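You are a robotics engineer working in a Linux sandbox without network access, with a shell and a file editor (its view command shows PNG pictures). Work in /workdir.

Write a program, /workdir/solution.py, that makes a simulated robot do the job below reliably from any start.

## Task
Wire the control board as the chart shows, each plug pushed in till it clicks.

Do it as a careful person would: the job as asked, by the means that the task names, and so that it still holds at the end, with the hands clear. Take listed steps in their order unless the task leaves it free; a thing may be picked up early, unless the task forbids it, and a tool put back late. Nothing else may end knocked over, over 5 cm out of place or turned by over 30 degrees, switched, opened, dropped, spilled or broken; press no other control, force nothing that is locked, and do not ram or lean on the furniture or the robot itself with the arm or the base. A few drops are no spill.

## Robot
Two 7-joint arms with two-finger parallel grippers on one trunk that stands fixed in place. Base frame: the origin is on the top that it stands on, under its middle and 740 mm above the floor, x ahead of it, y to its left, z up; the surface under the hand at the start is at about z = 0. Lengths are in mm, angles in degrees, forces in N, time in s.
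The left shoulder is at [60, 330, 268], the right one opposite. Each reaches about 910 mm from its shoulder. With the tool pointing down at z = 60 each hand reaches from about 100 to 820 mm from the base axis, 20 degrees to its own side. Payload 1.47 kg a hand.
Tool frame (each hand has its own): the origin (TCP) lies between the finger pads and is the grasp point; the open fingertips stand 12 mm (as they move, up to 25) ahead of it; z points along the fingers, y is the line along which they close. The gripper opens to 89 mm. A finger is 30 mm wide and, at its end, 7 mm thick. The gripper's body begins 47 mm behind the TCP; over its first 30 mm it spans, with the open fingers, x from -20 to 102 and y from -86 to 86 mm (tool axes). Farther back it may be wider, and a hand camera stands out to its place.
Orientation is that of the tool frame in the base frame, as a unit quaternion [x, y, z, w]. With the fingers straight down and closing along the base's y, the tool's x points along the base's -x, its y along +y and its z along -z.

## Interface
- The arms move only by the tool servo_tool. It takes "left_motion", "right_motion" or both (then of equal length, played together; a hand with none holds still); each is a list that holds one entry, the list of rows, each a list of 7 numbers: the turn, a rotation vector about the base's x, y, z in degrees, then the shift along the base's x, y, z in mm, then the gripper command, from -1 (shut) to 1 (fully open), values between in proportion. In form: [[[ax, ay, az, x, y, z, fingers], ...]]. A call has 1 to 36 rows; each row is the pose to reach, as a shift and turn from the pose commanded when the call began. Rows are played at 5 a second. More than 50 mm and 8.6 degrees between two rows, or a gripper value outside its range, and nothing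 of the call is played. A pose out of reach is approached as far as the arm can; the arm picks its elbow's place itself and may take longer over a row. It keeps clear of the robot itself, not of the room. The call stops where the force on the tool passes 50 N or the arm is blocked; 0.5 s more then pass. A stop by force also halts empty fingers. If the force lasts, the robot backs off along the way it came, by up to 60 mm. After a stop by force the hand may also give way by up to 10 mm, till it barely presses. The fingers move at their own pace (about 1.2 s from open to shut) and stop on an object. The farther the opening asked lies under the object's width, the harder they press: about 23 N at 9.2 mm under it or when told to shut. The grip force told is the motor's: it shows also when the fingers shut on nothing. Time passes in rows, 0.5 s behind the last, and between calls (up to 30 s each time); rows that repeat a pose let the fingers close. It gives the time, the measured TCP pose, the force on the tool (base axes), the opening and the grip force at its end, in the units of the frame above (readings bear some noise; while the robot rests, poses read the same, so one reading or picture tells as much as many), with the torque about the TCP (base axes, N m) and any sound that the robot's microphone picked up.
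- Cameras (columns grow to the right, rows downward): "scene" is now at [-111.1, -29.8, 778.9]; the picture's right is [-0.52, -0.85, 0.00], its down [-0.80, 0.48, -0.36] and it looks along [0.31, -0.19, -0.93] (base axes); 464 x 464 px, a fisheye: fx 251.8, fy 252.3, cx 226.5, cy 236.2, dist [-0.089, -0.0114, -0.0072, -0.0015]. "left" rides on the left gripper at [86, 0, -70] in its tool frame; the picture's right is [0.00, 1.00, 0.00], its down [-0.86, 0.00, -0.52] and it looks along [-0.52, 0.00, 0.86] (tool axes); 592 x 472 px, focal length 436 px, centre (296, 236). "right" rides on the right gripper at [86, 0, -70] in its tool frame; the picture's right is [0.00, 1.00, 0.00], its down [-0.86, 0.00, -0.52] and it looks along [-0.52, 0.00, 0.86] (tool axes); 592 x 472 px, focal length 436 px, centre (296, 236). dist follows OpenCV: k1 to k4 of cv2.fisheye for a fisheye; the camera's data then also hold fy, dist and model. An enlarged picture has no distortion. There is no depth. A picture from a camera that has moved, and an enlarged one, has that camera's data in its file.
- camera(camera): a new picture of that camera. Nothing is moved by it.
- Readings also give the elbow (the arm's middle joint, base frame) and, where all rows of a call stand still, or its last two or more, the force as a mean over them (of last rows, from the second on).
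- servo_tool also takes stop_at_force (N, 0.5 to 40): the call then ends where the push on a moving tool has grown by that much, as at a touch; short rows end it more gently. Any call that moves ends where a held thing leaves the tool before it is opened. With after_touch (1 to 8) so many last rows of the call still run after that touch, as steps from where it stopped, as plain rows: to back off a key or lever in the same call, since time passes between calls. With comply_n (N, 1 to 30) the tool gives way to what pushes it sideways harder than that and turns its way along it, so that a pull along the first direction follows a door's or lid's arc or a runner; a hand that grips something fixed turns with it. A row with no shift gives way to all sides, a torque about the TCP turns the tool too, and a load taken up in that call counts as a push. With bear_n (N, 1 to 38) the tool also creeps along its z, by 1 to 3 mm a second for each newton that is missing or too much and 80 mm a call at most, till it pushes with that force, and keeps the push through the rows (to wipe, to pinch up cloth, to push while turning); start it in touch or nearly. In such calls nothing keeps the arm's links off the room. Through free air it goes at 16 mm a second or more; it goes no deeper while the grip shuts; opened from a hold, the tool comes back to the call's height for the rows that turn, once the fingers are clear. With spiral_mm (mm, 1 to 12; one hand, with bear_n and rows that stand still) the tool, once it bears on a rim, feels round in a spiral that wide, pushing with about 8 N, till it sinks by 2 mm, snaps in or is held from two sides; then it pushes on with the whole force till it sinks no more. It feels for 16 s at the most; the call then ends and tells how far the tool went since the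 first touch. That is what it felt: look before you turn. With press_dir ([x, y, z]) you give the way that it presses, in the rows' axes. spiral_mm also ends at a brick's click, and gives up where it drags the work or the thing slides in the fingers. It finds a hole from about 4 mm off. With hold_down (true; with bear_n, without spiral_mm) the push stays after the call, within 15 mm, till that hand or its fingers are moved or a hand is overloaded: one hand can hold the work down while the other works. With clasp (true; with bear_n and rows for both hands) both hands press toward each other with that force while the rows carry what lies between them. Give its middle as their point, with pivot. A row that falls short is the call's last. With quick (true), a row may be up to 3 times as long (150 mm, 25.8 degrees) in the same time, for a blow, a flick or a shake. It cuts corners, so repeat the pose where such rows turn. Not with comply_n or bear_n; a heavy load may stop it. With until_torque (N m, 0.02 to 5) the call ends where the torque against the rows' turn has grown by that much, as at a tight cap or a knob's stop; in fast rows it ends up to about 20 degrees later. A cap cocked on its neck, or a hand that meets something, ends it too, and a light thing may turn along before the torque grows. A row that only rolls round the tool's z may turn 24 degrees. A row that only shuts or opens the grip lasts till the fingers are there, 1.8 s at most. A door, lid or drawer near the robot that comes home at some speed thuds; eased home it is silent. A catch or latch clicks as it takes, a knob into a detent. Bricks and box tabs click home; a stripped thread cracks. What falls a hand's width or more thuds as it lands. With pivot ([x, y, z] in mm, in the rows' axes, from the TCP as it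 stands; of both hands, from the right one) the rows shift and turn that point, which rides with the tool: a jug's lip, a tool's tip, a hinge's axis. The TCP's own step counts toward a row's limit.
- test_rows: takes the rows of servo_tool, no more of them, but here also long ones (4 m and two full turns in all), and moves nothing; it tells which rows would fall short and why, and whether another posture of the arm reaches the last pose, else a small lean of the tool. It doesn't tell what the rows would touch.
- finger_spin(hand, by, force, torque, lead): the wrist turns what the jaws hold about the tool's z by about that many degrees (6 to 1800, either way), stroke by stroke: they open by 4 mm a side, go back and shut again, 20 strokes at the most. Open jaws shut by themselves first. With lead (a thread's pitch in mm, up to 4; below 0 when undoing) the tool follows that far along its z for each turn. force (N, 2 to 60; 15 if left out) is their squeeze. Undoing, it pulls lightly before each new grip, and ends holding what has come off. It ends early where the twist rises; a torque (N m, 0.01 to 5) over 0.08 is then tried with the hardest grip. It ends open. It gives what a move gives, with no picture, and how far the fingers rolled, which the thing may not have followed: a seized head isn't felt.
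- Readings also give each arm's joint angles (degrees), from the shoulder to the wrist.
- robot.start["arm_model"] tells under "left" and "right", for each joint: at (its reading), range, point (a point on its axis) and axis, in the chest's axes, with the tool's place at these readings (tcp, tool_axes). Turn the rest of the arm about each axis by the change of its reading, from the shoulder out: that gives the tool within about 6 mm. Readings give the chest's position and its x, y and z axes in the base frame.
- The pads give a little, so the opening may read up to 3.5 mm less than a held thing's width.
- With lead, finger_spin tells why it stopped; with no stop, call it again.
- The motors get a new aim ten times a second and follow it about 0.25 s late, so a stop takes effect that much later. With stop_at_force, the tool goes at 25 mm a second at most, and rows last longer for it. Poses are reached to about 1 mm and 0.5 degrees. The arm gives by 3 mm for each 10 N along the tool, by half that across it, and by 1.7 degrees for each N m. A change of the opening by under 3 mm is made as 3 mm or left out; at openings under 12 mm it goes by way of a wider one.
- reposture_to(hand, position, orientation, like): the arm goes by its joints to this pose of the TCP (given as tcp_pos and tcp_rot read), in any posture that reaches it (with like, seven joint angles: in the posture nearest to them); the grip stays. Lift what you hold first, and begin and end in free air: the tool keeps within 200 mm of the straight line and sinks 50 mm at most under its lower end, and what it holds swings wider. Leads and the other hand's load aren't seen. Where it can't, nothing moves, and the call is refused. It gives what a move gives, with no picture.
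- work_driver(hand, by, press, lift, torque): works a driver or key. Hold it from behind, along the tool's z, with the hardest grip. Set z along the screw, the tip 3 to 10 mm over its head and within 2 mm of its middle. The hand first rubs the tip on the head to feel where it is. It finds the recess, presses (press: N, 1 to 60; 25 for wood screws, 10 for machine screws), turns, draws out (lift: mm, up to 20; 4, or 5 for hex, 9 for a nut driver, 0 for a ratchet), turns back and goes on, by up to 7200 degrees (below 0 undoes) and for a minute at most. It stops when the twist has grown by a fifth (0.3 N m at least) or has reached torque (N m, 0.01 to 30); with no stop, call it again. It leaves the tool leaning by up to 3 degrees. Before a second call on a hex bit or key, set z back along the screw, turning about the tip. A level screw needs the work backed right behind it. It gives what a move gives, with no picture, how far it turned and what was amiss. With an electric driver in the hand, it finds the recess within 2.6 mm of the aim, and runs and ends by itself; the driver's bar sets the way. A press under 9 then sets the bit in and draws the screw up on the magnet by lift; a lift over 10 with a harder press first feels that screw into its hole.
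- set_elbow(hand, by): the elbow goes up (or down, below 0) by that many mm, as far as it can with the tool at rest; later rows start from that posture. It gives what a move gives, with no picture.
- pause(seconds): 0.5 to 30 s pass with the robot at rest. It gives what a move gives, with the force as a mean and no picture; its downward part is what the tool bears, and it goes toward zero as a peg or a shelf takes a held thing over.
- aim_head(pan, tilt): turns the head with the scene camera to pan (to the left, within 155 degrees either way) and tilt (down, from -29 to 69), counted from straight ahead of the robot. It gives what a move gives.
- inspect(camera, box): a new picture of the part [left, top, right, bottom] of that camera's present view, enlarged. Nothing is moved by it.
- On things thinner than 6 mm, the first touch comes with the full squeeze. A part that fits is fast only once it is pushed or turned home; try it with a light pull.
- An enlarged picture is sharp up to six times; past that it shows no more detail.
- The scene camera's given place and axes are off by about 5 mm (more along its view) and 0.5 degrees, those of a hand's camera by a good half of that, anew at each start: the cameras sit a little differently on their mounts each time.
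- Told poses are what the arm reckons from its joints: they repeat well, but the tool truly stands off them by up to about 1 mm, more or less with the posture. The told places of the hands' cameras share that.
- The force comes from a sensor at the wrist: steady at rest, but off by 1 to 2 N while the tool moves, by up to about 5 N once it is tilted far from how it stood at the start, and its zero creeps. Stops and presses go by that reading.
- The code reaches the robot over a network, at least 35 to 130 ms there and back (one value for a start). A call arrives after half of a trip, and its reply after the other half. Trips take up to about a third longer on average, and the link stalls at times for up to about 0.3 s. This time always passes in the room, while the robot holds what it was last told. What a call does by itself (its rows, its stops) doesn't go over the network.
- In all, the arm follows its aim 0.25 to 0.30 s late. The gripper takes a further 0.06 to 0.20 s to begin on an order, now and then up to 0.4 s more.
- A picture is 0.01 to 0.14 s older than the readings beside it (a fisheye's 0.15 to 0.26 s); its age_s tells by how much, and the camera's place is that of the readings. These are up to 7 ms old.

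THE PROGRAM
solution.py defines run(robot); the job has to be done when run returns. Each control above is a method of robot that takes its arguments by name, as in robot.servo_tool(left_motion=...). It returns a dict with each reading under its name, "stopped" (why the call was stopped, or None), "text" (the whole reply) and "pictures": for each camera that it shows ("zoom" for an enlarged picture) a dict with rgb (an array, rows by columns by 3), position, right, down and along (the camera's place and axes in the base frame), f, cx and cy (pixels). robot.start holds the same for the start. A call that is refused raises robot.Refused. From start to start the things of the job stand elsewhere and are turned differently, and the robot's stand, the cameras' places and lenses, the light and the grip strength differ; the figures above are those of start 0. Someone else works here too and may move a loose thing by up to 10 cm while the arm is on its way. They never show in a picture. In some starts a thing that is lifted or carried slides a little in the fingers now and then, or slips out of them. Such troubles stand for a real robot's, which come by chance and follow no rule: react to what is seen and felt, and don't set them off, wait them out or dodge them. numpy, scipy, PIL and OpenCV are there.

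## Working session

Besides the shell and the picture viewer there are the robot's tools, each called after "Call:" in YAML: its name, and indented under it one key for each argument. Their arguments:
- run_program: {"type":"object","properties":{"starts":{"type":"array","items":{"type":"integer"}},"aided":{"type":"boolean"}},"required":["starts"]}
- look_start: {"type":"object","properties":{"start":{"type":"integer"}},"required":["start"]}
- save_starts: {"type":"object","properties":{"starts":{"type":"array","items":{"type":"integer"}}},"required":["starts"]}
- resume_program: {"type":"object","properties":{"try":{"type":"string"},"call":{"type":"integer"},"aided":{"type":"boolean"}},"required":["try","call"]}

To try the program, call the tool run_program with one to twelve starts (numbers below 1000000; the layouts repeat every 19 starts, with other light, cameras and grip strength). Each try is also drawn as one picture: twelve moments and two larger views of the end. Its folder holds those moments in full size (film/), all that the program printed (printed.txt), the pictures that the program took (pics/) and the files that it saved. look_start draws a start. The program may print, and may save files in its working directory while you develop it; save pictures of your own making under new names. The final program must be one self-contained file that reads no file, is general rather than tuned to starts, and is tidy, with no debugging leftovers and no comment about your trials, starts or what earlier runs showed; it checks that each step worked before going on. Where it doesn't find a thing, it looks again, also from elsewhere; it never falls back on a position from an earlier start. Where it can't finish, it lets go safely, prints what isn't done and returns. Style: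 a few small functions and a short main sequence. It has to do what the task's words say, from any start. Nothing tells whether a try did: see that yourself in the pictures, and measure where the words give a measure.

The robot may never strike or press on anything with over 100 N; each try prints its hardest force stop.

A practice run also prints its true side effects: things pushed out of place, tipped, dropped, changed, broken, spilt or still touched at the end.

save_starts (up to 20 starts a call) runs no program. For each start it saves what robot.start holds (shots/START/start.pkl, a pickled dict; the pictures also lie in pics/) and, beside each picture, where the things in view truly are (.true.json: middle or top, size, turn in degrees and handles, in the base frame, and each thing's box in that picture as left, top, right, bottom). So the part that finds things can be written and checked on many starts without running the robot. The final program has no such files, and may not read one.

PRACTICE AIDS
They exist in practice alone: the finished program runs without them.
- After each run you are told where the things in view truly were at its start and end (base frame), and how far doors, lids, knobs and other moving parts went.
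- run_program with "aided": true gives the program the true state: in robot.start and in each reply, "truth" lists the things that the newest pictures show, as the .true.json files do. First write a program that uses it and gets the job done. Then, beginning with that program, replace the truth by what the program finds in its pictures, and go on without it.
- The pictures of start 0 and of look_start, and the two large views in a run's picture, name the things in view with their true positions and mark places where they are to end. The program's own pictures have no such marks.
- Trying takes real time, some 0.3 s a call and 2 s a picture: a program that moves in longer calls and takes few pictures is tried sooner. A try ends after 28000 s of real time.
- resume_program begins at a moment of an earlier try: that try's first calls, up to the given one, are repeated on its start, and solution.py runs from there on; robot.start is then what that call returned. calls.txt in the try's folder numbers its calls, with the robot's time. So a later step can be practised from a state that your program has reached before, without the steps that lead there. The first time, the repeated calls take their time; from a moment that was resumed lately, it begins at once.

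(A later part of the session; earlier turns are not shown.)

```bash
cd /workdir; ls; ls dev; wc -l dev/see.py dev/act.py; cat dev/see.py
```

```text
dev
pics
runs
shots
solution.py
start0
__pycache__
act.py
base.py
e1.py
flip.py
geo.py
h_a.png
h_b.png
h_c.png
kin.py
ld.py
m1.png
m2.png
mont.py
see.py
shim.py
t1.py
t2.py
t3.py
t4.py
t5.py
t6.py
v.png
v0.png
v1.py
v2.png
v2.py
v3.py
v4.py
  363 dev/see.py
  463 dev/act.py
  826 total
import cv2
import numpy as np
from scipy.ndimage import map_coordinates, uniform_filter1d
from scipy.optimize import least_squares
from scipy.spatial.transform import Rotation as Rot

# ---------------------------------------------------------------- the board and the leads (mm)

NAMES = ["RADIO NET", "LAMP IN", "CONTROLLER NET", "CONTROLLER LAMP", "CONTROLLER BUS",
         *[f"DRIVER {n} {port}" for n in (1, 2, 3, 4) for port in ("IN", "OUT")], "POWER HUB BUS"]
COLOURS = ["blue", "orange"] * 2 + ["yellow"] * 10
ALONG = np.cumsum([0, 61, 49, 37, 37, 42, 36, 37, 36, 37, 36, 37, 36, 62.0])  # from the first socket
SOCKET_Z = 26.0
FRAME = (10.6, 8.6)                 # half width and height of a socket's coloured frame
HOLE = {"blue": (7.3, 5.4), "orange": (3.8, 3.8), "yellow": (5.9, 3.9)}
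BODY = np.array([12.0, 7.0, 6.0])   # half sizes of a plug's body: to the tip, to its left, up
TIP = {"blue": 12.0, "orange": 9.0, "yellow": 8.0}
BOOT = (8.0, 3.9, 2.6)              # its length, and its radius at the body and at the cable
BEVEL = 1.7
CABLE_RADIUS = 2.0
CABLE = 283.0
MIX = {"blue": (-1, 0, 1), "orange": (1, 0, -1), "yellow": (0, 1, -1)}


def ramp(value, low, high):
    return np.clip((value - low) / (high - low), 0, 1)


def grid(*axes):
    return np.stack(np.meshgrid(*axes, indexing="ij"), -1)


def span(half, step):
    return np.arange(-half, half + step / 2, step)


def turn(yaw, pitch=0.0, roll=0.0):
    """Rotation by yaw to the left, pitch nose up and roll, in degrees."""
    return Rot.from_euler("ZYX", [yaw, -pitch, roll], degrees=True)


def wrap(angle):
    return (angle + 180) % 360 - 180


# ---------------------------------------------------------------- pictures

class View:
    """A pinhole picture; mount is the camera's offset (mm, degrees) from its told place."""

    def __init__(self, picture, mount=np.zeros(6)):
        self.picture = picture
        axes = np.stack([picture["right"], picture["down"], picture["along"]], 1)
        self.position = picture["position"] + axes @ mount[:3]
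        self.axes = axes @ Rot.from_rotvec(mount[3:], degrees=True).as_matrix()
        self.f = picture["f"]
        self.centre = np.array([picture["cx"], picture["cy"]]) - 0.5
        self.maps = {}

    def project(self, points):
        seen = (points - self.position) @ self.axes
        return self.f * seen[..., :2] / seen[..., 2:] + self.centre

    def on_level(self, pixels, z):
        flat = (pixels - self.centre) / self.f
        rays = flat @ self.axes[:, :2].T + self.axes[:, 2]
        return self.position + rays * (z - self.position[2]) / rays[..., 2:]

    def shows(self, points):
        pixels = self.project(points)
        return np.all((pixels >= 0) & (pixels <= np.array(self.picture["rgb"].shape[1::-1]) - 1), -1)

    def map(self, name):
        if name not in self.maps:
            self.maps[name] = colour_map(self.picture["rgb"], name)
        return self.maps[name]

    def at_pixels(self, name, pixels):
        return map_coordinates(self.map(name), [pixels[..., 1], pixels[..., 0]], order=1)

    def at(self, name, points):
        return self.at_pixels(name, self.project(points))


def table_colour(rgb):
    """The colour of the grey table: the brighter half of a picture's dull pixels."""
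    pixels = rgb[::4, ::4].reshape(-1, 3).astype(np.float32)
    top = pixels.max(1)
    dull = pixels[(top - pixels.min(1) <= 0.3 * top) & (top >= np.percentile(top, 30))]
    return np.maximum(np.median(dull if len(dull) else pixels, 0), 20)


def colour_map(rgb, name):
    """Per pixel: how surely it is that colour or "dark" (0 to 1), or a colour's plain strength."""
    if name.startswith("cable "):
        return ramp(cv2.GaussianBlur(colour_map(rgb, name[6:]), (0, 0), 1.5), 0.0, 0.75)
    rgb = cv2.GaussianBlur(rgb.astype(np.float32), (0, 0), 0.7) / table_colour(rgb)
    r, g, b = np.moveaxis(rgb, -1, 0)
    top = rgb.max(-1)
    if name == "dark":
        return ramp(top, 0.65, 0.35)
    if name == "light":
        return top
    if name == "darkness":
        return -top
    if name.endswith("ness"):
        return rgb @ np.array(MIX[name[:-4]], np.float32)
    top = top + 0.05
    if name == "blue":
        return ramp((b - r) / top, 0.3, 0.55)
    if name == "orange":
        return ramp((r - g) / top, 0.28, 0.42) * ramp((g - b) / top, 0.06, 0.16)
    return ramp((g - b) / top, 0.28, 0.52) * ramp((r - g) / top, 0.42, 0.3)


def overhead(views, step=0.8):
    """Joins views from one place into one that looks straight down; later views cover earlier."""
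    x, y, z = views[0].position
    picture = dict(position=views[0].position, right=[0, -1, 0], down=[-1, 0, 0], along=[0, 0, -1],
                   f=z / step, cx=(560 - y) / step, cy=(540 - x) / step)
    size = int(540 / step), int(1060 / step)
    points = View(picture).on_level(grid(*map(np.arange, size))[..., ::-1], 0)
    rgb = np.full((*size, 3), 100, np.float32)
    for view in views:
        pixels, inside = view.project(points).astype(np.float32), view.shows(points)
        source = view.picture["rgb"] * (100 / table_colour(view.picture["rgb"]))
        rgb[inside] = cv2.remap(source.astype(np.float32), pixels, None, cv2.INTER_LINEAR)[inside]
    return View(dict(picture, rgb=rgb))


# ---------------------------------------------------------------- finding the sockets

def find_board(view):
    """The middles of all sockets, from the row of coloured frames, or None."""
    ring = np.array([[0, y, z] for y, z in ((-8.5, 0), (8.5, 0), (-5, 6.5), (5, 6.5), (-5, -6.5), (5, -6.5))])
    rest = np.array([[0, y, z] for y, z in ((0, 0), (-14.5, 0), (14.5, 0))])
    first = grid(np.arange(330, 530, 1.5), np.arange(120, 520, 2.0), [SOCKET_Z]).reshape(-1, 3)
    score = 0
    for colour, along in zip(COLOURS, ALONG):
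        middle = first[:, None] - [0, along, 0]
        score = score + view.at(colour, middle + ring).mean(1) - view.at(colour, middle + rest).mean(1)
    if score.max() < 0.25 * len(ALONG):
        return None
    return first[score.argmax()] - np.outer(ALONG, [0, 1, 0])


def find_socket(view, colour, middle, reach, half_width=13.0):
    """A socket's middle in the plane of the face, and how well its frame matches (-1 to 1)."""
    step = 0.2
    z, y = np.moveaxis(grid(span(11, step), span(half_width, step)), -1, 0)
    wide, high = HOLE[colour]
    hole = np.hypot(y, z) - wide if colour == "orange" else np.maximum(abs(y) - wide, abs(z) - high)
    frame = np.maximum(abs(y) - FRAME[0], abs(z) - FRAME[1])
    model = (ramp(frame, 0.25, -0.25) - ramp(hole, 0.25, -0.25)).astype(np.float32)
    points = middle + grid([0], span(half_width + reach, step), span(11 + reach, step))[0]
    match = cv2.matchTemplate(view.at(colour + "ness", points).astype(np.float32), model.T.copy(),
                              cv2.TM_CCOEFF_NORMED)
    best = np.array(np.unravel_index(match.argmax(), match.shape))
    found = middle + [0, *(best * step - reach)]
    outline = found + grid([0], [-half_width, half_width], [-FRAME[1], FRAME[1]]).reshape(-1, 3)
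    if best.min() == 0 or best.max() >= min(match.shape) - 1 or not view.shows(outline).all():
        return found, 0.0
    return found, float(match.max())


# ---------------------------------------------------------------- finding the plugs

class Plug:
    """A plug's colour and pose: the middle of its body, then yaw, pitch and roll."""

    def __init__(self, colour, pose, score=1.0):
        self.colour, self.pose, self.score = colour, np.array(pose, float), score
        self.middle, self.yaw = self.pose[:3], self.pose[3]
        self.socket, self.mate, self.course, self.cost = None, None, np.zeros((0, 3)), 0

    def point(self, local):
        return self.middle + np.asarray(local, float) @ turn(*self.pose[3:]).as_matrix().T

    def __repr__(self):
        return f"{self.colour}{np.round(self.pose, 1).tolist()}/{self.score:.2f}"


def plug_score(view, colour, middles, yaw, tip=True):
    """How much level plugs at these middles show a body, a black boot and a pale tip (1 at best)."""
    def seen(name, *axes):
        return view.at(name, middles[:, None] + turn(yaw).apply(grid(*axes).reshape(-1, 3))).mean(1)
    body = seen(colour, [-10.5, -6, 0, 6, 10], [-5, 0, 5], [3])
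    beside = seen(colour, [-8, 0, 8], [-12, 12], [0])
    boot = seen("dark", [-18, -16.5, -15], [-0.8, 0.8], [1.5])
    nose = [17, 18.5], [-1.5, 1.5], [2.5]
    return body - 0.4 * beside + 0.5 * (boot - 1) - 0.3 * tip * (seen(colour, *nose) + seen("dark", *nose))


def best_plug(views, colour, middles, yaws):
    middles = middles.reshape(-1, 3)
    scores = np.mean([[plug_score(view, colour, middles, yaw) for yaw in yaws] for view in views], 0)
    k, m = np.unravel_index(scores.argmax(), scores.shape)
    return Plug(colour, [*middles[m], wrap(yaws[k]), 0, 0], scores[k, m])


def find_plugs(view, colour, face, known):
    """The plugs of a colour that lie in front of the board's face, besides the known, surest first."""
    thick = cv2.GaussianBlur(view.map(colour), (0, 0), 4.5)
    peaks = (thick > 0.55) & (thick >= cv2.dilate(thick, np.ones((7, 7))))
    found = []
    for seed in view.on_level(np.argwhere(peaks)[:, ::-1], BODY[2]):
        if seed[0] < face - 5:
            plug = best_plug([view], colour, seed + grid(span(6, 2), span(6, 2), [0]), np.arange(0, 360, 10))
            found.append(best_plug([view], colour, plug.middle + grid(span(1.5, 0.75), span(1.5, 0.75), [0]),
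                                   plug.yaw + span(8, 2)))
    plugs = list(known)
    for plug in sorted(found, key=lambda p: -p.score):
        apart = [np.linalg.norm(view.on_level(view.project(p.middle), BODY[2]) - plug.middle) for p in plugs]
        if plug.score > 0.3 and min(apart, default=99) > 9:
            plug.pose = fit_plug([view], plug, np.array([2, 2, 0.01, 6, 0.01, 0.01])).pose
            plugs.append(Plug(colour, plug.pose, plug.score))
    return plugs[len(known):]


def hull_samples(view, plug, corners):
    """Points along the outline of a convex part, in the plug's frame, with their outward image normals."""
    pixels = view.project(plug.point(corners))
    hull = cv2.convexHull(pixels.astype(np.float32), returnPoints=False)[:, 0]
    points, normals = [], []
    for a, b in zip(hull, np.roll(hull, -1)):
        edge = pixels[b] - pixels[a]
        normal = np.array([edge[1], -edge[0]]) / (np.linalg.norm(edge) + 1e-9)
        normal *= np.sign(normal @ (pixels[a] - pixels.mean(0)))
        count = max(1, round(np.linalg.norm(corners[b] - corners[a])))
        points += [corners[a] + (k + 0.5) / count * (corners[b] - corners[a]) for k in range(count)]
        normals += [normal] * count
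    return np.array(points), np.array(normals)


def ring(x, radius):
    angles = np.radians(np.arange(0, 360, 12))
    return np.c_[np.full(len(angles), x), radius * np.cos(angles), radius * np.sin(angles)]


def outlines(view, plug, held):
    """The plug's edges as seen from behind: what fades across each, points, normals, and their offset."""
    body, body_normals = hull_samples(view, plug, grid(*[[BEVEL - h, h - BEVEL] for h in BODY]).reshape(-1, 3))
    boot, boot_normals = hull_samples(view, plug, np.r_[ring(-BODY[0], BOOT[1]), ring(-BODY[0] - BOOT[0], BOOT[2])])
    cable, cable_normals = hull_samples(view, plug, ring(-BODY[0] - BOOT[0], CABLE_RADIUS))
    ahead = np.diff(view.project(plug.point([[-20, 0, 0], [-12, 0, 0]])), axis=0)[0]
    ahead /= np.linalg.norm(ahead)
    free = np.where(body_normals @ ahead < -0.7, abs(body[:, 1]) > 4, not held or body_normals @ ahead > 0.7)
    side, near = boot_normals @ ahead > -0.5, cable_normals @ ahead > 0.4
    return [(plug.colour + "ness", body[free], body_normals[free], BEVEL),
            ("darkness", boot[side], boot_normals[side], 0.0),
            ("darkness", cable[near], -cable_normals[near], 0.0)]


def outline_edges(view, plug, reach, held):
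    """The plug's edges where the picture really has them, near where its pose predicts them."""
    found, total = [], 0
    for name, local, normals, offset in outlines(view, plug, held):
        points = plug.point(local)
        scale = view.f / ((points - view.position) @ view.axes[:, 2])[:, None]
        steps = span(reach + 0.25, 0.05)
        pixels = view.project(points)[:, None] + (normals * scale)[:, None] * (offset + steps[:, None])
        profile = view.at_pixels(name, pixels)
        drop = uniform_filter1d(profile[:, :-10] - profile[:, 10:], 5)
        best = (drop * (1 - 0.4 * ramp(abs(steps[5:-5]), 0.3, reach))).argmax(1)
        rows = np.arange(len(best))
        clear = (drop[rows, best] > 0.05) & (best > 0) & (best < drop.shape[1] - 1)
        found.append(np.c_[local, normals / scale, pixels[rows, best + 5] - normals * scale * offset][clear])
        total += len(best)
    return np.concatenate(found), total


def fit_plug(views, guess, doubt, held=False):
    """Fits a plug's pose to its edges; doubt is the guess's. The score is the share of edges that fit."""
    plug = guess
    for reach in (3.0, 2.0, 1.2, 0.7):
        edges, totals = zip(*[outline_edges(view, plug, reach, held) for view in views])

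        def misses(pose):
            moved = Plug(guess.colour, pose)
            return np.concatenate([((view.project(moved.point(edge[:, :3])) - edge[:, 5:]) * edge[:, 3:5]).sum(1)
                                   for view, edge in zip(views, edges)])

        def residuals(pose):
            miss = misses(pose) / (0.2 * reach)
            return np.r_[np.sign(miss) * np.sqrt(np.log1p(miss ** 2)), (pose - guess.pose) / doubt]
        pose = least_squares(residuals, plug.pose, x_scale=[1, 1, 1, 4, 4, 4], max_nfev=30).x
        plug = Plug(guess.colour, pose, (abs(misses(pose)) < 0.25).sum() / sum(totals))
    return plug


# ---------------------------------------------------------------- following the cables

def follow_cable(view, plug, ends, step=4.0, beam=400):
    """The cost and the course of the smoothest cable-long way from a plug to each of the ends."""
    def tail(p):
        boot, behind = view.on_level(view.project(p.point([[-20, 0, 0], [-24, 0, 0]])), 2)[:, :2]
        return boot, np.arctan2(*(behind - boot)[::-1])
    goals, goal_angles = map(np.array, zip(*map(tail, ends)))
    start, angle = tail(plug)
    ways, angles, costs = start[None, None], np.array([angle]), np.zeros(1)
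    best = [(np.inf, None)] * len(ends)
    bends = np.radians([-28, -18, -10, -4.5, 0, 4.5, 10, 18, 28])
    for n in range(1, int(1.25 * CABLE / step)):
        angles = (angles[:, None] + bends).ravel()
        parent = np.repeat(np.arange(len(ways)), len(bends))
        heading = np.stack([np.cos(angles), np.sin(angles)], 1)
        places = ways[parent, -1] + step * heading
        on = view.at("cable " + plug.colour, np.c_[places, np.full(len(places), 2)])
        costs = (costs[:, None] + 6 * bends ** 2).ravel() + 2 * (1 - on) ** 2
        order = np.argsort(costs)
        cells = np.round(np.c_[places / 1.5, angles % (2 * np.pi) / 0.15][order]).astype(int)
        keep = order[np.sort(np.unique(cells @ [1000000, 1000, 1], return_index=True)[1])[:beam]]
        ways = np.concatenate([ways[parent[keep]], places[keep, None]], 1)
        angles, costs = angles[keep], costs[keep]
        gap = np.linalg.norm(ways[:, -1, None] - goals, axis=2)
        total = (costs[:, None] + (gap / 3) ** 2 + 8 * (1 + np.cos(angles[:, None] - goal_angles))
                 + ((n * step - CABLE) / 12) ** 2)
        best = [min(old, (total[k, e], ways[k]), key=lambda item: item[0])
                for e, (old, k) in enumerate(zip(best, total.argmin(0)))]
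    return best


def find_hole(view, colour, middle, reach=4.0):
    """A socket's middle from its dark hole alone, which shows between the fingers, and the match."""
    step = 0.1
    wide, high = HOLE[colour]
    half = min(wide + 1.2, 7.4), high + 1.2
    y, z = np.moveaxis(grid(span(half[0], step), span(half[1], step)), -1, 0)
    hole = np.hypot(y, z) - wide if colour == "orange" else np.maximum(abs(y) - wide, abs(z) - high)
    points = middle + grid([0], span(half[0] + reach, step), span(half[1] + reach, step))[0]
    match = cv2.matchTemplate(view.at("light", points).astype(np.float32),
                              ramp(hole, -1.2, -0.8).astype(np.float32), cv2.TM_CCOEFF_NORMED)
    best = np.array(np.unravel_index(match.argmax(), match.shape))
    return middle + [0, *(best * step - reach)], float(match.max())


def best_matching(costs, rest):
    """The cheapest way to pair off the indices in rest; a single one may be left over at a cost."""
    if len(rest) < 2:
        return 40.0 * len(rest), []
    first, others = rest[0], rest[1:]
    cost, pairs = best_matching(costs, others)
    options = [(cost + 40.0, pairs)]
    for other in others:
        if costs[first, other] < 80:
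            cost, pairs = best_matching(costs, [k for k in others if k != other])
            options.append((cost + costs[first, other], pairs + [(first, other)]))
    return min(options)


def pair_plugs(view, plugs):
    """Gives each plug its mate and the course of its cable from its own end, where they show."""
    ways = [follow_cable(view, plug, plugs) for plug in plugs]
    costs = np.array([[cost for cost, _ in row] for row in ways]).reshape(len(plugs), len(plugs))
    for a, b in best_matching((costs + costs.T) / 2, list(range(len(plugs))))[1]:
        flat = ways[a][b][1] if costs[a, b] < costs[b, a] else ways[b][a][1][::-1]
        length = 4.0 * np.arange(len(flat))
        z = CABLE_RADIUS + sum((p.middle[2] - CABLE_RADIUS) * (1 + np.cos(np.pi * ramp(way, 0, 5.5 * p.middle[2]))) / 2
                               for p, way in ((plugs[a], length), (plugs[b], length[::-1])))
        course = view.on_level(view.project(np.c_[flat, np.full(len(flat), CABLE_RADIUS)]), z[:, None])
        plugs[a].mate, plugs[a].course = plugs[b], course
        plugs[b].mate, plugs[b].course = plugs[a], course[::-1]
        plugs[a].cost = plugs[b].cost = (costs[a, b] + costs[b, a]) / 2
```

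```bash
cd /workdir; cat dev/act.py; cat dev/shim.py; cat dev/ld.py; cat solution.py
```

```text
from see import *

WIRING = [(0, 2), (1, 3), (4, 5), (6, 9), (7, 10), (8, 11), (12, 13)]
DOWN = Rot.from_quat([0, 1, 0, 0])
FINGERTIP = 25.0
OPENING = 20.0
BASE = 9.0
BLOCKED = 10.0
MATE = {a: b for ends in WIRING for a, b in (ends, ends[::-1])}
UNFOLD = [[10, -20, 0, 128, 0, 72, -90], [10, -24, 5, 128, -70, 5, -60], [10, -20, 0, 120, -155, -75, -20]]
PARKED = [91, 22, -101, 110, -158, -75, -17]


def note(*a):
    print(*a)


class Setback(Exception):
    """A step did not work; the scene has to be looked at anew."""


class Hand:
    def __init__(self, robot, name):
        self.robot, self.name, self.side = robot, name, 1 if name == "left" else -1
        self.mount, self.opening, self.parked = np.zeros(6), 89.0, False
        self.take_in(robot.start)
        self.aim, self.aim_rot = self.position, self.rot

    def take_in(self, reply):
        self.reply = reply
        self.position = np.array(reply[self.name + "_tcp_pos"], float)
        self.rot = Rot.from_quat(reply[self.name + "_tcp_rot"]) * DOWN.inv()
        self.force = np.array(reply[self.name + "_contact_force"], float)
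        self.gap = reply[self.name + "_finger_gap"]

    def move(self, position=None, rot=None, opening=None, step=40.0, rest=1, **options):
        position = self.aim if position is None else np.array(position, float)
        rot = self.aim_rot if rot is None else rot
        self.opening = self.opening if opening is None else opening
        whole = np.r_[(rot * self.aim_rot.inv()).as_rotvec(degrees=True), position - self.aim]
        count = int(np.clip(np.ceil(max(np.linalg.norm(whole[:3]) / 8, np.linalg.norm(whole[3:]) / step)), 1, 36 - rest))
        rows = [[*(whole * min(k / count, 1)).tolist(), 2 * self.opening / 89 - 1] for k in range(1, count + rest + 1)]
        self.take_in(self.robot.servo_tool(**{self.name + "_motion": [rows]}, **options))
        self.parked = False
        stopped = self.reply["stopped"]
        self.aim, self.aim_rot = (self.position, self.rot) if stopped else (position, rot)
        return not stopped

    def settle(self, position, rot=None, step=40.0):
        self.move(position, rot, step=step)
        for _ in range(4):
            miss = position - self.position
            if np.linalg.norm(miss[1:]) < 0.35 and abs(miss[0]) < 1:
                break
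            self.move(self.aim + np.clip(0.8 * miss, -2, 2))

    def take_posture(self, angles):
        model = self.robot.start["arm_model"][self.name]
        point, rot = np.array(model["tcp"], float), Rot.from_matrix(np.array(model["tool_axes"]).T)
        for angle, at, on_axis, axis in list(zip(angles, model["at"], model["point"], model["axis"]))[::-1]:
            joint = Rot.from_rotvec(np.array(axis) * (angle - at), degrees=True)
            point, rot = joint.apply(point - on_axis) + on_axis, joint * rot
        point = point + self.robot.start["chest position"]
        self.take_in(self.robot.reposture_to(hand=self.name, position=point.tolist(),
                                             orientation=rot.as_quat().tolist(), like=angles))
        self.aim, self.aim_rot = self.position, self.rot

    def stretch(self, place):
        return np.hypot(place[0] - 60, place[1] - 330 * self.side)

    def park(self):
        if not self.parked:
            self.move([*self.aim[:2], max(self.aim[2], 140)], rest=0)
            self.move([382, 281 * self.side, 280], turn(0), rest=0)
            self.take_posture(PARKED)
            self.parked = True

    def reach_over(self, position, rot, opening=None):
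        if self.aim[2] > position[2] + 60:
            self.move([*position[:2], max(position[2], 150)], rot, opening, rest=0)
        self.move(position, rot, opening, rest=2)

    def look(self, point=None, half=40.0):
        """A view from the hand's camera; with a point, enlarged to half mm round it."""
        if point is None:
            return View(self.robot.camera(camera=self.name)["pictures"][self.name], self.mount)
        told = self.robot.start["pictures"][self.name]
        first = Rot.from_quat(self.robot.start[self.name + "_tcp_rot"]) * DOWN.inv()
        moved = self.rot * first.inv()
        view = View(dict(told, **{key: moved.apply(told[key]) for key in ("right", "down", "along")},
                         position=self.position + moved.apply(told["position"] - self.robot.start[self.name + "_tcp_pos"])),
                    self.mount)
        size = np.array(told["rgb"].shape[1::-1], float)
        reach = size / size[1] * half * view.f / np.linalg.norm(point - view.position)
        middle = np.clip(view.project(point), reach, size - reach)
        box = np.r_[middle - reach, middle + reach].round().tolist()
        return View(self.robot.inspect(camera=self.name, box=box)["pictures"]["zoom"], self.mount)


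def scene_pictures(robot):
    lens = robot.camera(camera="scene")["pictures"]["scene"]
    pictures = []
    for near, far, y, half in ((0, 520, 30, 520), (110, 480, 330, 165), (110, 480, -270, 165), (110, 480, 30, 165)):
        seen = (grid([near, far], [y - half, y + half], [20]).reshape(-1, 3) - lens["position"]) @ np.stack(
            [lens["right"], lens["down"], lens["along"]], 1)
        pixels = cv2.fisheye.distortPoints((seen[:, :2] / seen[:, 2:])[None], np.array(
            [[lens["f"], 0, lens["cx"]], [0, lens["fy"], lens["cy"]], [0, 0, 1]]), np.array(lens["dist"]))[0]
        box = np.r_[pixels.min(0), pixels.max(0)].tolist()
        pictures.append(robot.inspect(camera="scene", box=box)["pictures"]["zoom"])
    return pictures


def calibrate(hand, sockets):
    """Finds the hand camera's mount and the sockets' places from views of their frames."""
    face, y = sockets[0, 0], np.clip(130 * hand.side, sockets[-1, 1] + 80, sockets[0, 1] - 80)
    pictures = []
    for back, aside, z, yaw in ((100, 70, 130, 0), (70, 60, 85, -35), (70, 0, 75, 0), (70, -60, 85, 35), (100, -70, 130, 0)):
        hand.reach_over([face - back, y + aside * hand.side, z], turn(yaw * hand.side), 89)
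        pictures.append(hand.look().picture)

    def row(values):
        return np.stack([values[6] + ALONG * values[8], values[7] - ALONG + values[9:], 0 * ALONG + SOCKET_Z], 1)
    values = np.r_[np.zeros(6), sockets[0, :2], np.zeros(15)]
    doubt = np.r_[[3] * 3, [0.3] * 3, 30, 30, 0.02, [0.5] * 14]
    prior = values.copy()
    for reach in (15, 5, 3):
        seen = []
        for picture in pictures:
            view = View(picture, values[:6])
            for k, middle in enumerate(row(values)):
                if view.shows(middle):
                    found, match = find_socket(view, COLOURS[k], middle, reach)
                    if match > 0.8:
                        seen.append((picture, k, view.project(found)))

        def residuals(values):
            return np.r_[np.ravel([View(picture, values[:6]).project(row(values)[k]) - pixel
                                   for picture, k, pixel in seen]) / 0.7, (values - prior) / doubt]
        fit = least_squares(residuals, values, loss="soft_l1")
        values = fit.x
    note("calib", hand.name, len(seen), np.round(0.7 * fit.fun[:2 * len(seen)].std(), 2), np.round(values[:8], 2))
    hand.mount, hand.sockets = values[:6], row(values)


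def scene_mount(pictures, sockets):
    view = overhead([View(p) for p in pictures])
    found = [find_socket(view, c, m, 6) for c, m in zip(COLOURS, find_board(view))]
    pixels = View(pictures[0]).project(np.array([f for f, _ in found]))
    good = np.array([m > 0.6 for _, m in found])
    fit = least_squares(lambda m: np.r_[((View(pictures[0], m).project(sockets) - pixels)[good] / 0.3).ravel(),
                                        m / [4, 4, 6, 0.4, 0.4, 0.4]], np.zeros(6), loss="soft_l1")
    note("scene mount", np.round(fit.x, 2), np.round(fit.fun[:-6].std(), 2))
    return fit.x


# ---------------------------------------------------------------- the state of the job

class Job:
    def __init__(self, robot):
        self.robot, self.hands = robot, [Hand(robot, "left"), Hand(robot, "right")]
        self.seated, self.plugs, self.troubles = set(), [], []

    def survey(self):
        for hand in self.hands:
            hand.park()
        self.view = view = overhead([View(picture, self.mount) for picture in scene_pictures(self.robot)])
        self.plugs = []
        for colour in TIP:
            plugs = []
            for k in sorted(k for k in self.seated if COLOURS[k] == colour):
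                middles = self.sockets[k] - np.outer(BODY[0] + np.arange(-3, 14, 0.5), [1, 0, 0])
                scores = plug_score(view, colour, middles, 0, tip=False)
                best = middles[scores > scores.max() - 0.03].mean(0)
                out = self.sockets[k, 0] - BODY[0] - best[0]
                if scores.max() < 0.5 or out > 3:
                    note("UNSEATED", k, round(out, 1), round(scores.max(), 2))
                    self.seated.remove(k)
                if scores.max() >= 0.5:
                    plugs.append(Plug(colour, [*best, 0, 0, 0], scores.max()))
                    plugs[-1].socket = k if k in self.seated else None
            plugs += find_plugs(view, colour, self.sockets[0, 0], plugs)[:COLOURS.count(colour) - len(plugs)]
            pair_plugs(view, plugs)
            self.plugs += plugs
        note("survey", [(p.socket if p.socket is not None else np.round(p.middle[:2]).astype(int).tolist(),
                         p.mate.socket if p.mate.socket is not None else np.round(p.mate.middle[:2]).astype(int).tolist(), round(p.cost))
                        for i, p in enumerate(self.plugs) if p.mate and self.plugs.index(p.mate) > i],
             [p for p in self.plugs if not p.mate or p.score < 0.8], len(self.plugs))

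    def obstacles(self, plug, near):
        """Points (x, y, top) on the rigid things and on the cables, but for the plug and its cable near a place."""
        edge = grid([self.sockets[0, 0] - BASE], np.arange(self.sockets[-1, 1] - 50, self.sockets[0, 1] + 40, 2), [10])
        rigid, cables = [edge.reshape(-1, 3)], [np.zeros((0, 3))]
        for other in self.plugs:
            if other is not plug:
                shape = np.r_[grid(span(12, 3), [-7, 0, 7], [6]).reshape(-1, 3),
                              grid([-20, -16, 16, 20], [-3, 3], [4]).reshape(-1, 3)]
                rigid.append(other.point(shape))
            if other is plug:
                cables.append(plug.course[abs(4 * np.arange(len(plug.course)) - near) > 30])
            elif other is not plug.mate:
                cables.append(other.course)
        return np.concatenate(rigid), np.concatenate(cables) + [0, 0, CABLE_RADIUS]

    def hand_for(self, *places):
        return min(self.hands, key=lambda hand: max(hand.stretch(place) for place in places))


def crowding(obstacles, centre, yaw, opening, floor=0.0):
    """What it costs to put the fingers down round a centre; BLOCKED or more where they cannot go."""
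    rigid, cables = (turn(-yaw).apply(points - [*centre[:2], 0]) for points in obstacles)

    def room(points):
        thickness = np.where(points[:, 2] > floor + 14, 12, 7)
        return np.maximum(abs(points[:, 0]) - 15, abs(points[:, 1]) - opening / 2 - thickness)
    rigid, cables = rigid[rigid[:, 2] > floor], cables[cables[:, 2] > floor]
    raised = cables[cables[:, 2] > floor + 7]
    inside = np.maximum(abs(raised[:, 0]) - 15, abs(raised[:, 1]) - opening / 2)
    return (2 * BLOCKED * ramp(room(rigid).min(initial=9), 3, 0) + 2 * ramp(room(cables).min(initial=9), 5, 1)
            + 3 * ramp(room(raised).min(initial=9), 4, -2) + 1.5 * BLOCKED * ramp(inside.min(initial=9), 5, 1))


def best_grip(obstacles, plug):
    """The cost of gripping a plug, and how far behind its middle the fingers should come."""
    return min((crowding(obstacles, plug.point([-back, 0, 0]), plug.yaw, OPENING, plug.middle[2] - BODY[2])
                + 0.03 * (back - 7) ** 2, back) for back in (7, 9, 11, 13, 15))


def next_move(job):
    """The plug to take next and its socket, or None if the pictures offer none."""
    lanes = job.sockets[:, 1]
    for plug in job.plugs:
        if plug.socket is None and plug.mate and plug.mate.socket is not None and MATE[plug.mate.socket] not in job.seated:
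            return plug, MATE[plug.mate.socket]
    for ends in WIRING:
        free = [p for p in job.plugs if p.colour == COLOURS[ends[0]] and p.socket is None and p.mate and p.mate.socket is None]
        if job.seated.isdisjoint(ends) and free:
            leftmost = max(p.middle[1] + p.mate.middle[1] for p in free)

            def cost(plug, k):
                side = np.sign(plug.middle[1] - plug.mate.middle[1])
                lane = lanes[k] - side * np.clip(side * (lanes[k] - plug.mate.middle[1]), -15, 110)
                room = min(abs(lane - lanes[j]) for j in job.seated | {k})
                crossed = side != np.sign(lanes[k] - lanes[MATE[k]])
                return (best_grip(job.obstacles(plug, -20), plug)[0] + 10 * ramp(room, 34, 18) + 6 * crossed
                        + 0.02 * abs(lane - plug.mate.middle[1]) + 0.05 * (leftmost - plug.middle[1] - plug.mate.middle[1]))
            options = sorted(((cost(p, k), p, k) for p in free for k in ends), key=lambda o: o[0])
            note("  options", [(round(c, 1), round(p.middle[1]), k) for c, p, k in options[:5]])
            return options[0][1:]
    return None


# ---------------------------------------------------------------- handling a plug

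def close_look(hand, plug, eye):
    """The plug's pose from three close views; eye is where it was first seen from."""
    views = []
    for aside in (-35 * hand.side, 35 * hand.side, 0):
        rot = turn(plug.yaw + aside)
        hand.reach_over([*(plug.middle - rot.apply([7, 0, 0]))[:2], plug.middle[2] + 95], rot, OPENING)
        views.append(hand.look(plug.middle, 36))
    sight = (plug.middle - eye) / (plug.middle - eye)[2]
    middles = plug.middle + grid(span(6, 1.5), span(6, 1.5), [0]) + np.outer([0, 4, 8, 12], sight)
    near = best_plug(views, plug.colour, middles, plug.yaw + span(12, 4))
    found = fit_plug(views, near, np.array([4, 4, 4, 8, 12, 20]))
    note("  close", plug, round(near.score, 2), found)
    if near.score < 0.4 or found.score < 0.4:
        raise Setback("the plug is not where it was seen")
    return found


def pinch(hand, centre, yaw, opening, floor, width):
    """Comes down round a thing that lies at a level and shuts on it; higher, if a cable is in the way."""
    hand.reach_over([*centre[:2], FINGERTIP + 38], turn(yaw), opening)
    if np.linalg.norm(hand.position - hand.aim) > 4:
        raise Setback("out of reach")
    zero = hand.force
    free = hand.move([*centre[:2], FINGERTIP + floor], step=5, stop_at_force=8)
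    note("  down", hand.position, hand.force - zero)
    height = hand.position[2] - FINGERTIP - floor
    if height > 5:
        raise Setback("the fingers met something")
    if not free or hand.force[2] - zero[2] > 2:
        hand.move([*centre[:2], hand.position[2] + 0.7])
    hand.move(opening=0, rest=0)
    if hand.gap > width + 1.2 and width > 10:
        note("  fat", hand.gap)
        hand.move(opening=opening + 2, rest=0)
        hand.move([*centre[:2], FINGERTIP + floor + 4])
        hand.move(opening=0, rest=0)
    hand.move(rest=1)
    note("  shut", hand.position, hand.force - zero, hand.gap)
    if not width - 1.5 < hand.gap < width + 1.2:
        raise Setback("the fingers did not shut on it")


def held_plug(hand, plug):
    """The pose in the room of a plug whose pose is given in the hand's frame."""
    yaw, pitch, roll = (hand.rot * turn(*plug.pose[3:])).as_euler("ZYX", degrees=True)
    return Plug(plug.colour, [*(hand.position + hand.rot.apply(plug.middle)), yaw, -pitch, roll])


def in_hand(hand, plug):
    """The pose of a gripped plug in the hand's frame; the fingers square it."""
    pitch = np.degrees(np.arcsin(hand.rot.inv().apply(plug.point([1, 0, 0]) - plug.middle)[2]))
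    return Plug(plug.colour, [*hand.rot.inv().apply(plug.middle - hand.position), 0, pitch, 0], plug.score)


def carry(hand, *stops, rot=None):
    """Takes what is held along a way, and eases back if a cable draws tight."""
    for stop in stops:
        start, width = hand.aim, hand.gap
        if not hand.move(stop, rot, step=5, rest=0, stop_at_force=4.5):
            hand.move(hand.aim + (start - hand.aim) * min(1, 20 / (np.linalg.norm(start - hand.aim) + 1e-6)), step=8)
            raise Setback("a cable drew tight" if hand.gap > width - 1.5 else "it slipped from the fingers")


def let_go(hand):
    """Sets down what is held, opens and rises."""
    if hand.opening == 0 and hand.gap > 2:
        hand.move([*hand.aim[:2], min(hand.aim[2], FINGERTIP + 6)], step=5, rest=0, stop_at_force=4)
    if hand.opening == 0:
        hand.move(opening=max(hand.gap + 7, 13), rest=0)
    hand.move([*hand.aim[:2], max(hand.aim[2], 100)], step=15, rest=0)


def tug(job, plug):
    """Draws a plug that the fingers cannot get at into the open, by its cable."""
    course = plug.course
    options = []
    for k in range(4, min(len(course) - 20, 30)):
        heading = course[k - 3] - course[k + 3]
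        yaw = np.degrees(np.arctan2(heading[1], heading[0]))
        bend = np.linalg.norm(course[k] - (course[k - 4] + course[k + 4]) / 2)
        options.append((crowding(job.obstacles(plug, 4 * k), course[k], yaw, 13) + 0.08 * k + 0.7 * bend
                        + troubled(job, course[k]), k, yaw))
    cost, k, yaw = min(options)
    obstacles = job.obstacles(plug, -20)
    wired = np.concatenate([p.course for p in job.plugs if p.socket is not None and p is not plug.mate] + [np.zeros((1, 3))])
    options = []
    for length, aside in grid([25, 40, 55, 70], span(75, 25)).reshape(-1, 2):
        pull = turn(yaw + aside).apply([-length, 0, 0])
        share = ramp(4 * k, 120, 0)
        follow = share * pull + (1 - share) * turn(plug.yaw).apply([-length * np.cos(np.radians(aside)), 0, 0])
        room = np.linalg.norm((course[k] + np.outer(np.linspace(0.3, 1, 8), pull))[:, None, :2] - wired[:, :2], axis=2).min()
        taut = plug.mate.socket is not None and np.linalg.norm(course[k] + pull - course[-1]) > CABLE - 4 * k - 40
        options.append((sum(best_grip(obstacles, Plug(plug.colour, [*(plug.middle + f * follow), *plug.pose[3:]]))[0] for f in (0.8, 1)) / 2
                        + 0.02 * length + 0.01 * abs(aside) + 4 * ramp(room, 18, 5) + 100 * taut, length, aside))
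    after, length, aside = min(options)
    note("  tug", 4 * k, round(cost, 1), course[k], round(yaw), "by", length, aside, round(after, 1))
    job.troubles.append(course[k])
    hand = job.hand_for(course[k])
    pinch(hand, course[k], (yaw + 90) % 180 - 90, 13, 0.3, 2 * CABLE_RADIUS)
    carry(hand, hand.aim + [0, 0, 10], hand.aim + [0, 0, 10] + turn(yaw + aside).apply([-length, 0, 0]))


def troubled(job, place):
    return 3 * sum(np.linalg.norm((place - earlier)[:2]) < 10 for earlier in job.troubles)


def push_home(hand, touch, depth):
    """Pushes the held plug from where its tip touches the face; whether it clicked, and how far it went."""
    hand.settle(touch - [3, 0, 0], step=5)
    line, zero = hand.aim + [touch[0] - hand.position[0], 0, 0], hand.force
    trace = [np.round(hand.position - touch, 1).tolist()]
    for ahead in (4.5, 7, 10, 13, 16, 19, 22, 25):
        hand.move(line + [ahead, 0, 0], step=1.5)
        went, push = hand.position[0] - touch[0], zero[0] - hand.force[0]
        clicked = "snap" in (hand.reply.get("heard") or "") and went > depth - 3
        trace.append((round(went, 1), round(push, 1), round(hand.force[2] - zero[2], 1)))
        if clicked or push > (10 if went < 2.5 else 28):
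            break
    note("    push", *trace, "CLICK" if clicked else "MISS")
    hand.move(line + [went if clicked else -4, 0, 0], step=3)
    return clicked, went


def plug_in(hand, plug, k):
    """Brings a plug, given in the hand's frame, before a socket, lines it up and pushes it home."""
    socket, tip = hand.sockets[k], TIP[plug.colour]

    def tool_at(gap):
        return socket - [gap, 0, 0] - rot.apply(plug.point([BODY[0] + tip, 0, 0]))
    rot = turn(0, -np.clip(plug.pose[4], -10, 10))
    near, high = tool_at(18), FINGERTIP + 40
    carry(hand, [min(hand.aim[0], near[0] + 12), hand.aim[1], high])
    forward = near[0] - 10 - hand.aim[0]
    carry(hand, [near[0] - 10, hand.aim[1] + np.clip(near[1] - hand.aim[1], -0.3 * abs(forward), 0.3 * abs(forward)), high],
          [near[0] - 5, near[1], high], near, rot=rot)
    for attempt in range(3):
        rot = turn(0, -np.clip(plug.pose[4], -10, 10))
        hand.move(tool_at(18), rot, step=8, rest=3)
        guess = held_plug(hand, plug)
        view = hand.look(guess.point([8, 0, 0]), 29)
        loose = fit_plug([view], guess, np.array([4, 1, 4, 0.2, 8, 0.2]), held=True)
        seen = loose
        hole, match = find_hole(view, plug.colour, hand.sockets[k])
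        note("  held", plug, "d", np.round(seen.pose - guess.pose, 1), round(seen.score, 2), "hole", np.round(hole - hand.sockets[k], 1)[1:], round(match, 2))
        if seen.score < 0.4 or abs(in_hand(hand, seen).pose[4]) > 15:
            raise Setback("the plug sits askew in the fingers")
        plug, socket = in_hand(hand, seen), hole if match > 0.6 else hand.sockets[k]
        rot = turn(0, -np.clip(plug.pose[4], -10, 10))
        hand.move(tool_at(10), rot, step=8, rest=0)
        shift = np.zeros(3)
        for offset in ([(0, 0), (0, 0), (0, -1.3), (0, 1.3)], [(0, 0), (1.1, 0), (-1.1, 0)], [(0, -2.4), (0, 2.4), (2, 0), (-2, 0)])[attempt]:
            clicked, went = push_home(hand, tool_at(0) + shift + [0, *offset], tip)
            if clicked:
                hand.move(opening=OPENING + 1, rest=0)
                hand.move(hand.aim + [-2, 0, 45], step=15, rest=0)
                return
            if went > 2.5:
                break
            if not shift.any():
                shift = np.array([went, 0, -0.75 * went])
    hand.move(tool_at(25), step=8)
    raise Setback("the plug did not click in")


def set_up(job):
    for hand in job.hands:
        hand.take_posture(UNFOLD[0])
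    for hand in job.hands:
        for angles in UNFOLD[1:] + [PARKED]:
            hand.take_posture(angles)
    job.robot.aim_head(pan=0, tilt=62)
    pictures = scene_pictures(job.robot)
    sockets = find_board(overhead([View(p) for p in pictures]))
    for hand in job.hands:
        calibrate(hand, sockets)
        hand.park()
    share = ramp(sockets[:, 1:2], -130, 130)
    job.sockets = share * job.hands[0].sockets + (1 - share) * job.hands[1].sockets
    job.mount = scene_mount(pictures, job.sockets)
    note("MOUNTS", [h.mount.round(3).tolist() for h in job.hands], job.mount.round(3).tolist(), job.sockets[[0, -1]].round(2).tolist())


def run(robot):
    job = Job(robot)
    set_up(job)
    for _ in range(26):
        job.survey()
        move = next_move(job)
        if not move:
            break
        plug, k = move
        cost, back = best_grip(job.obstacles(plug, -20), plug)
        cost += troubled(job, plug.middle) * 1.7
        hand = job.hand_for(plug.middle, job.sockets[k])
        note("JOB", hand.name, plug, "->", k, np.round(job.sockets[k], 1), "cost", round(cost, 1), "back", back)
        try:
            if cost >= BLOCKED:
                tug(job, plug)
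            else:
                job.troubles.append(plug.middle)
                plug = close_look(hand, plug, job.view.position)
                pinch(hand, plug.point([-back, 0, 0]), plug.yaw, OPENING, max(plug.middle[2] - 5, 1.2) if plug.middle[2] > 7.5 else 1.2, 2 * BODY[1])
                plug_in(hand, in_hand(hand, plug), k)
                job.seated.add(k)
        except Setback as why:
            note("SETBACK", why)
        for hand in job.hands:
            if not hand.parked:
                let_go(hand)
    note("seated", len(job.seated), sorted(job.seated), "wrong", [p.socket for p in job.plugs if p.socket is not None and (not p.mate or p.mate.socket != MATE[p.socket])])
import sys,time,traceback,pickle
import numpy as np
class Proxy:
    def __init__(s,r): s._r=r; s.start=r.start; s.Refused=r.Refused; s.n=0; s.truth={}; s.rec=[]
    def __getattr__(s,k):
        f=getattr(s._r,k)
        def g(**kw):
            s.n+=1
            x=f(**kw)
            if 'truth' in x: s.truth[s.n]=x['truth']
            s.rec.append((s.n,k,kw,{a:b for a,b in x.items() if a not in('pictures','text','truth')}))
            odd=[a for a in x if 'leant' in a]
            if odd or x.get('stopped') or (x.get('heard') not in (None,'snap')): print('      !!',s.n,k,odd,(x.get('stopped') or '')[:130],x.get('heard'))
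            return x
        return g
def go(robot,mod,fn='run'):
    p=Proxy(robot); out=open('log.txt','w'); old=sys.stdout; sys.stdout=out
    np.set_printoptions(precision=1,suppress=True,linewidth=250,legacy='1.25')
    mod.note=lambda *a: print('%4d'%p.n,*a,flush=True)
    t=time.time()
    try: getattr(mod,fn)(p)
    except Exception: traceback.print_exc(file=out)
    print('real',round(time.time()-t)); sys.stdout=old; out.close()
    pickle.dump((p.rec,p.truth,{a:b for a,b in robot.start.items()}),open('rec.pkl','wb'))
    print(''.join(open('log.txt').readlines()[-2:])[-300:])
import glob,json,pickle,cv2,numpy as np
class Run:
    def __init__(s,d):
        s.d=d if d.startswith('/') or d.startswith('runs') else 'runs/'+d
        s.rec,s.truth,s.start=pickle.load(open(s.d+'/rec.pkl','rb'))
        fs=[f for f in sorted(glob.glob(s.d+'/pics/*.png'),key=lambda f:int(f.split('/')[-1].split('_')[0])) if not f.split('/')[-1].startswith('000_')]
        ns=[r[0] for r in s.rec if r[1] in('camera','inspect')]
        s.file=dict(zip(ns,fs[len(fs)-len(ns):])); s.call={r[0]:r for r in s.rec}
    def pic(s,n):
        f=s.file[n]; j=json.load(open(f[:-4]+'.json'))
        j={k:np.array(v) if isinstance(v,list) else v for k,v in j.items()}; j['rgb']=cv2.imread(f)[...,::-1].copy(); return j
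    def reading(s,n):
        while 'left_tcp_pos' not in s.call[n][3]: n-=1
        return s.call[n][3]
def draw(im,pts,col,closed=False,k=1):
    cv2.polylines(im,[np.round((np.asarray(pts)*k+(k-1)/2)*16).astype(np.int32)],closed,col,1,cv2.LINE_AA,4)
import sys
sys.path.insert(0,'/workdir/dev')
def run(robot):
    import shim,act
    shim.go(robot,act)
```

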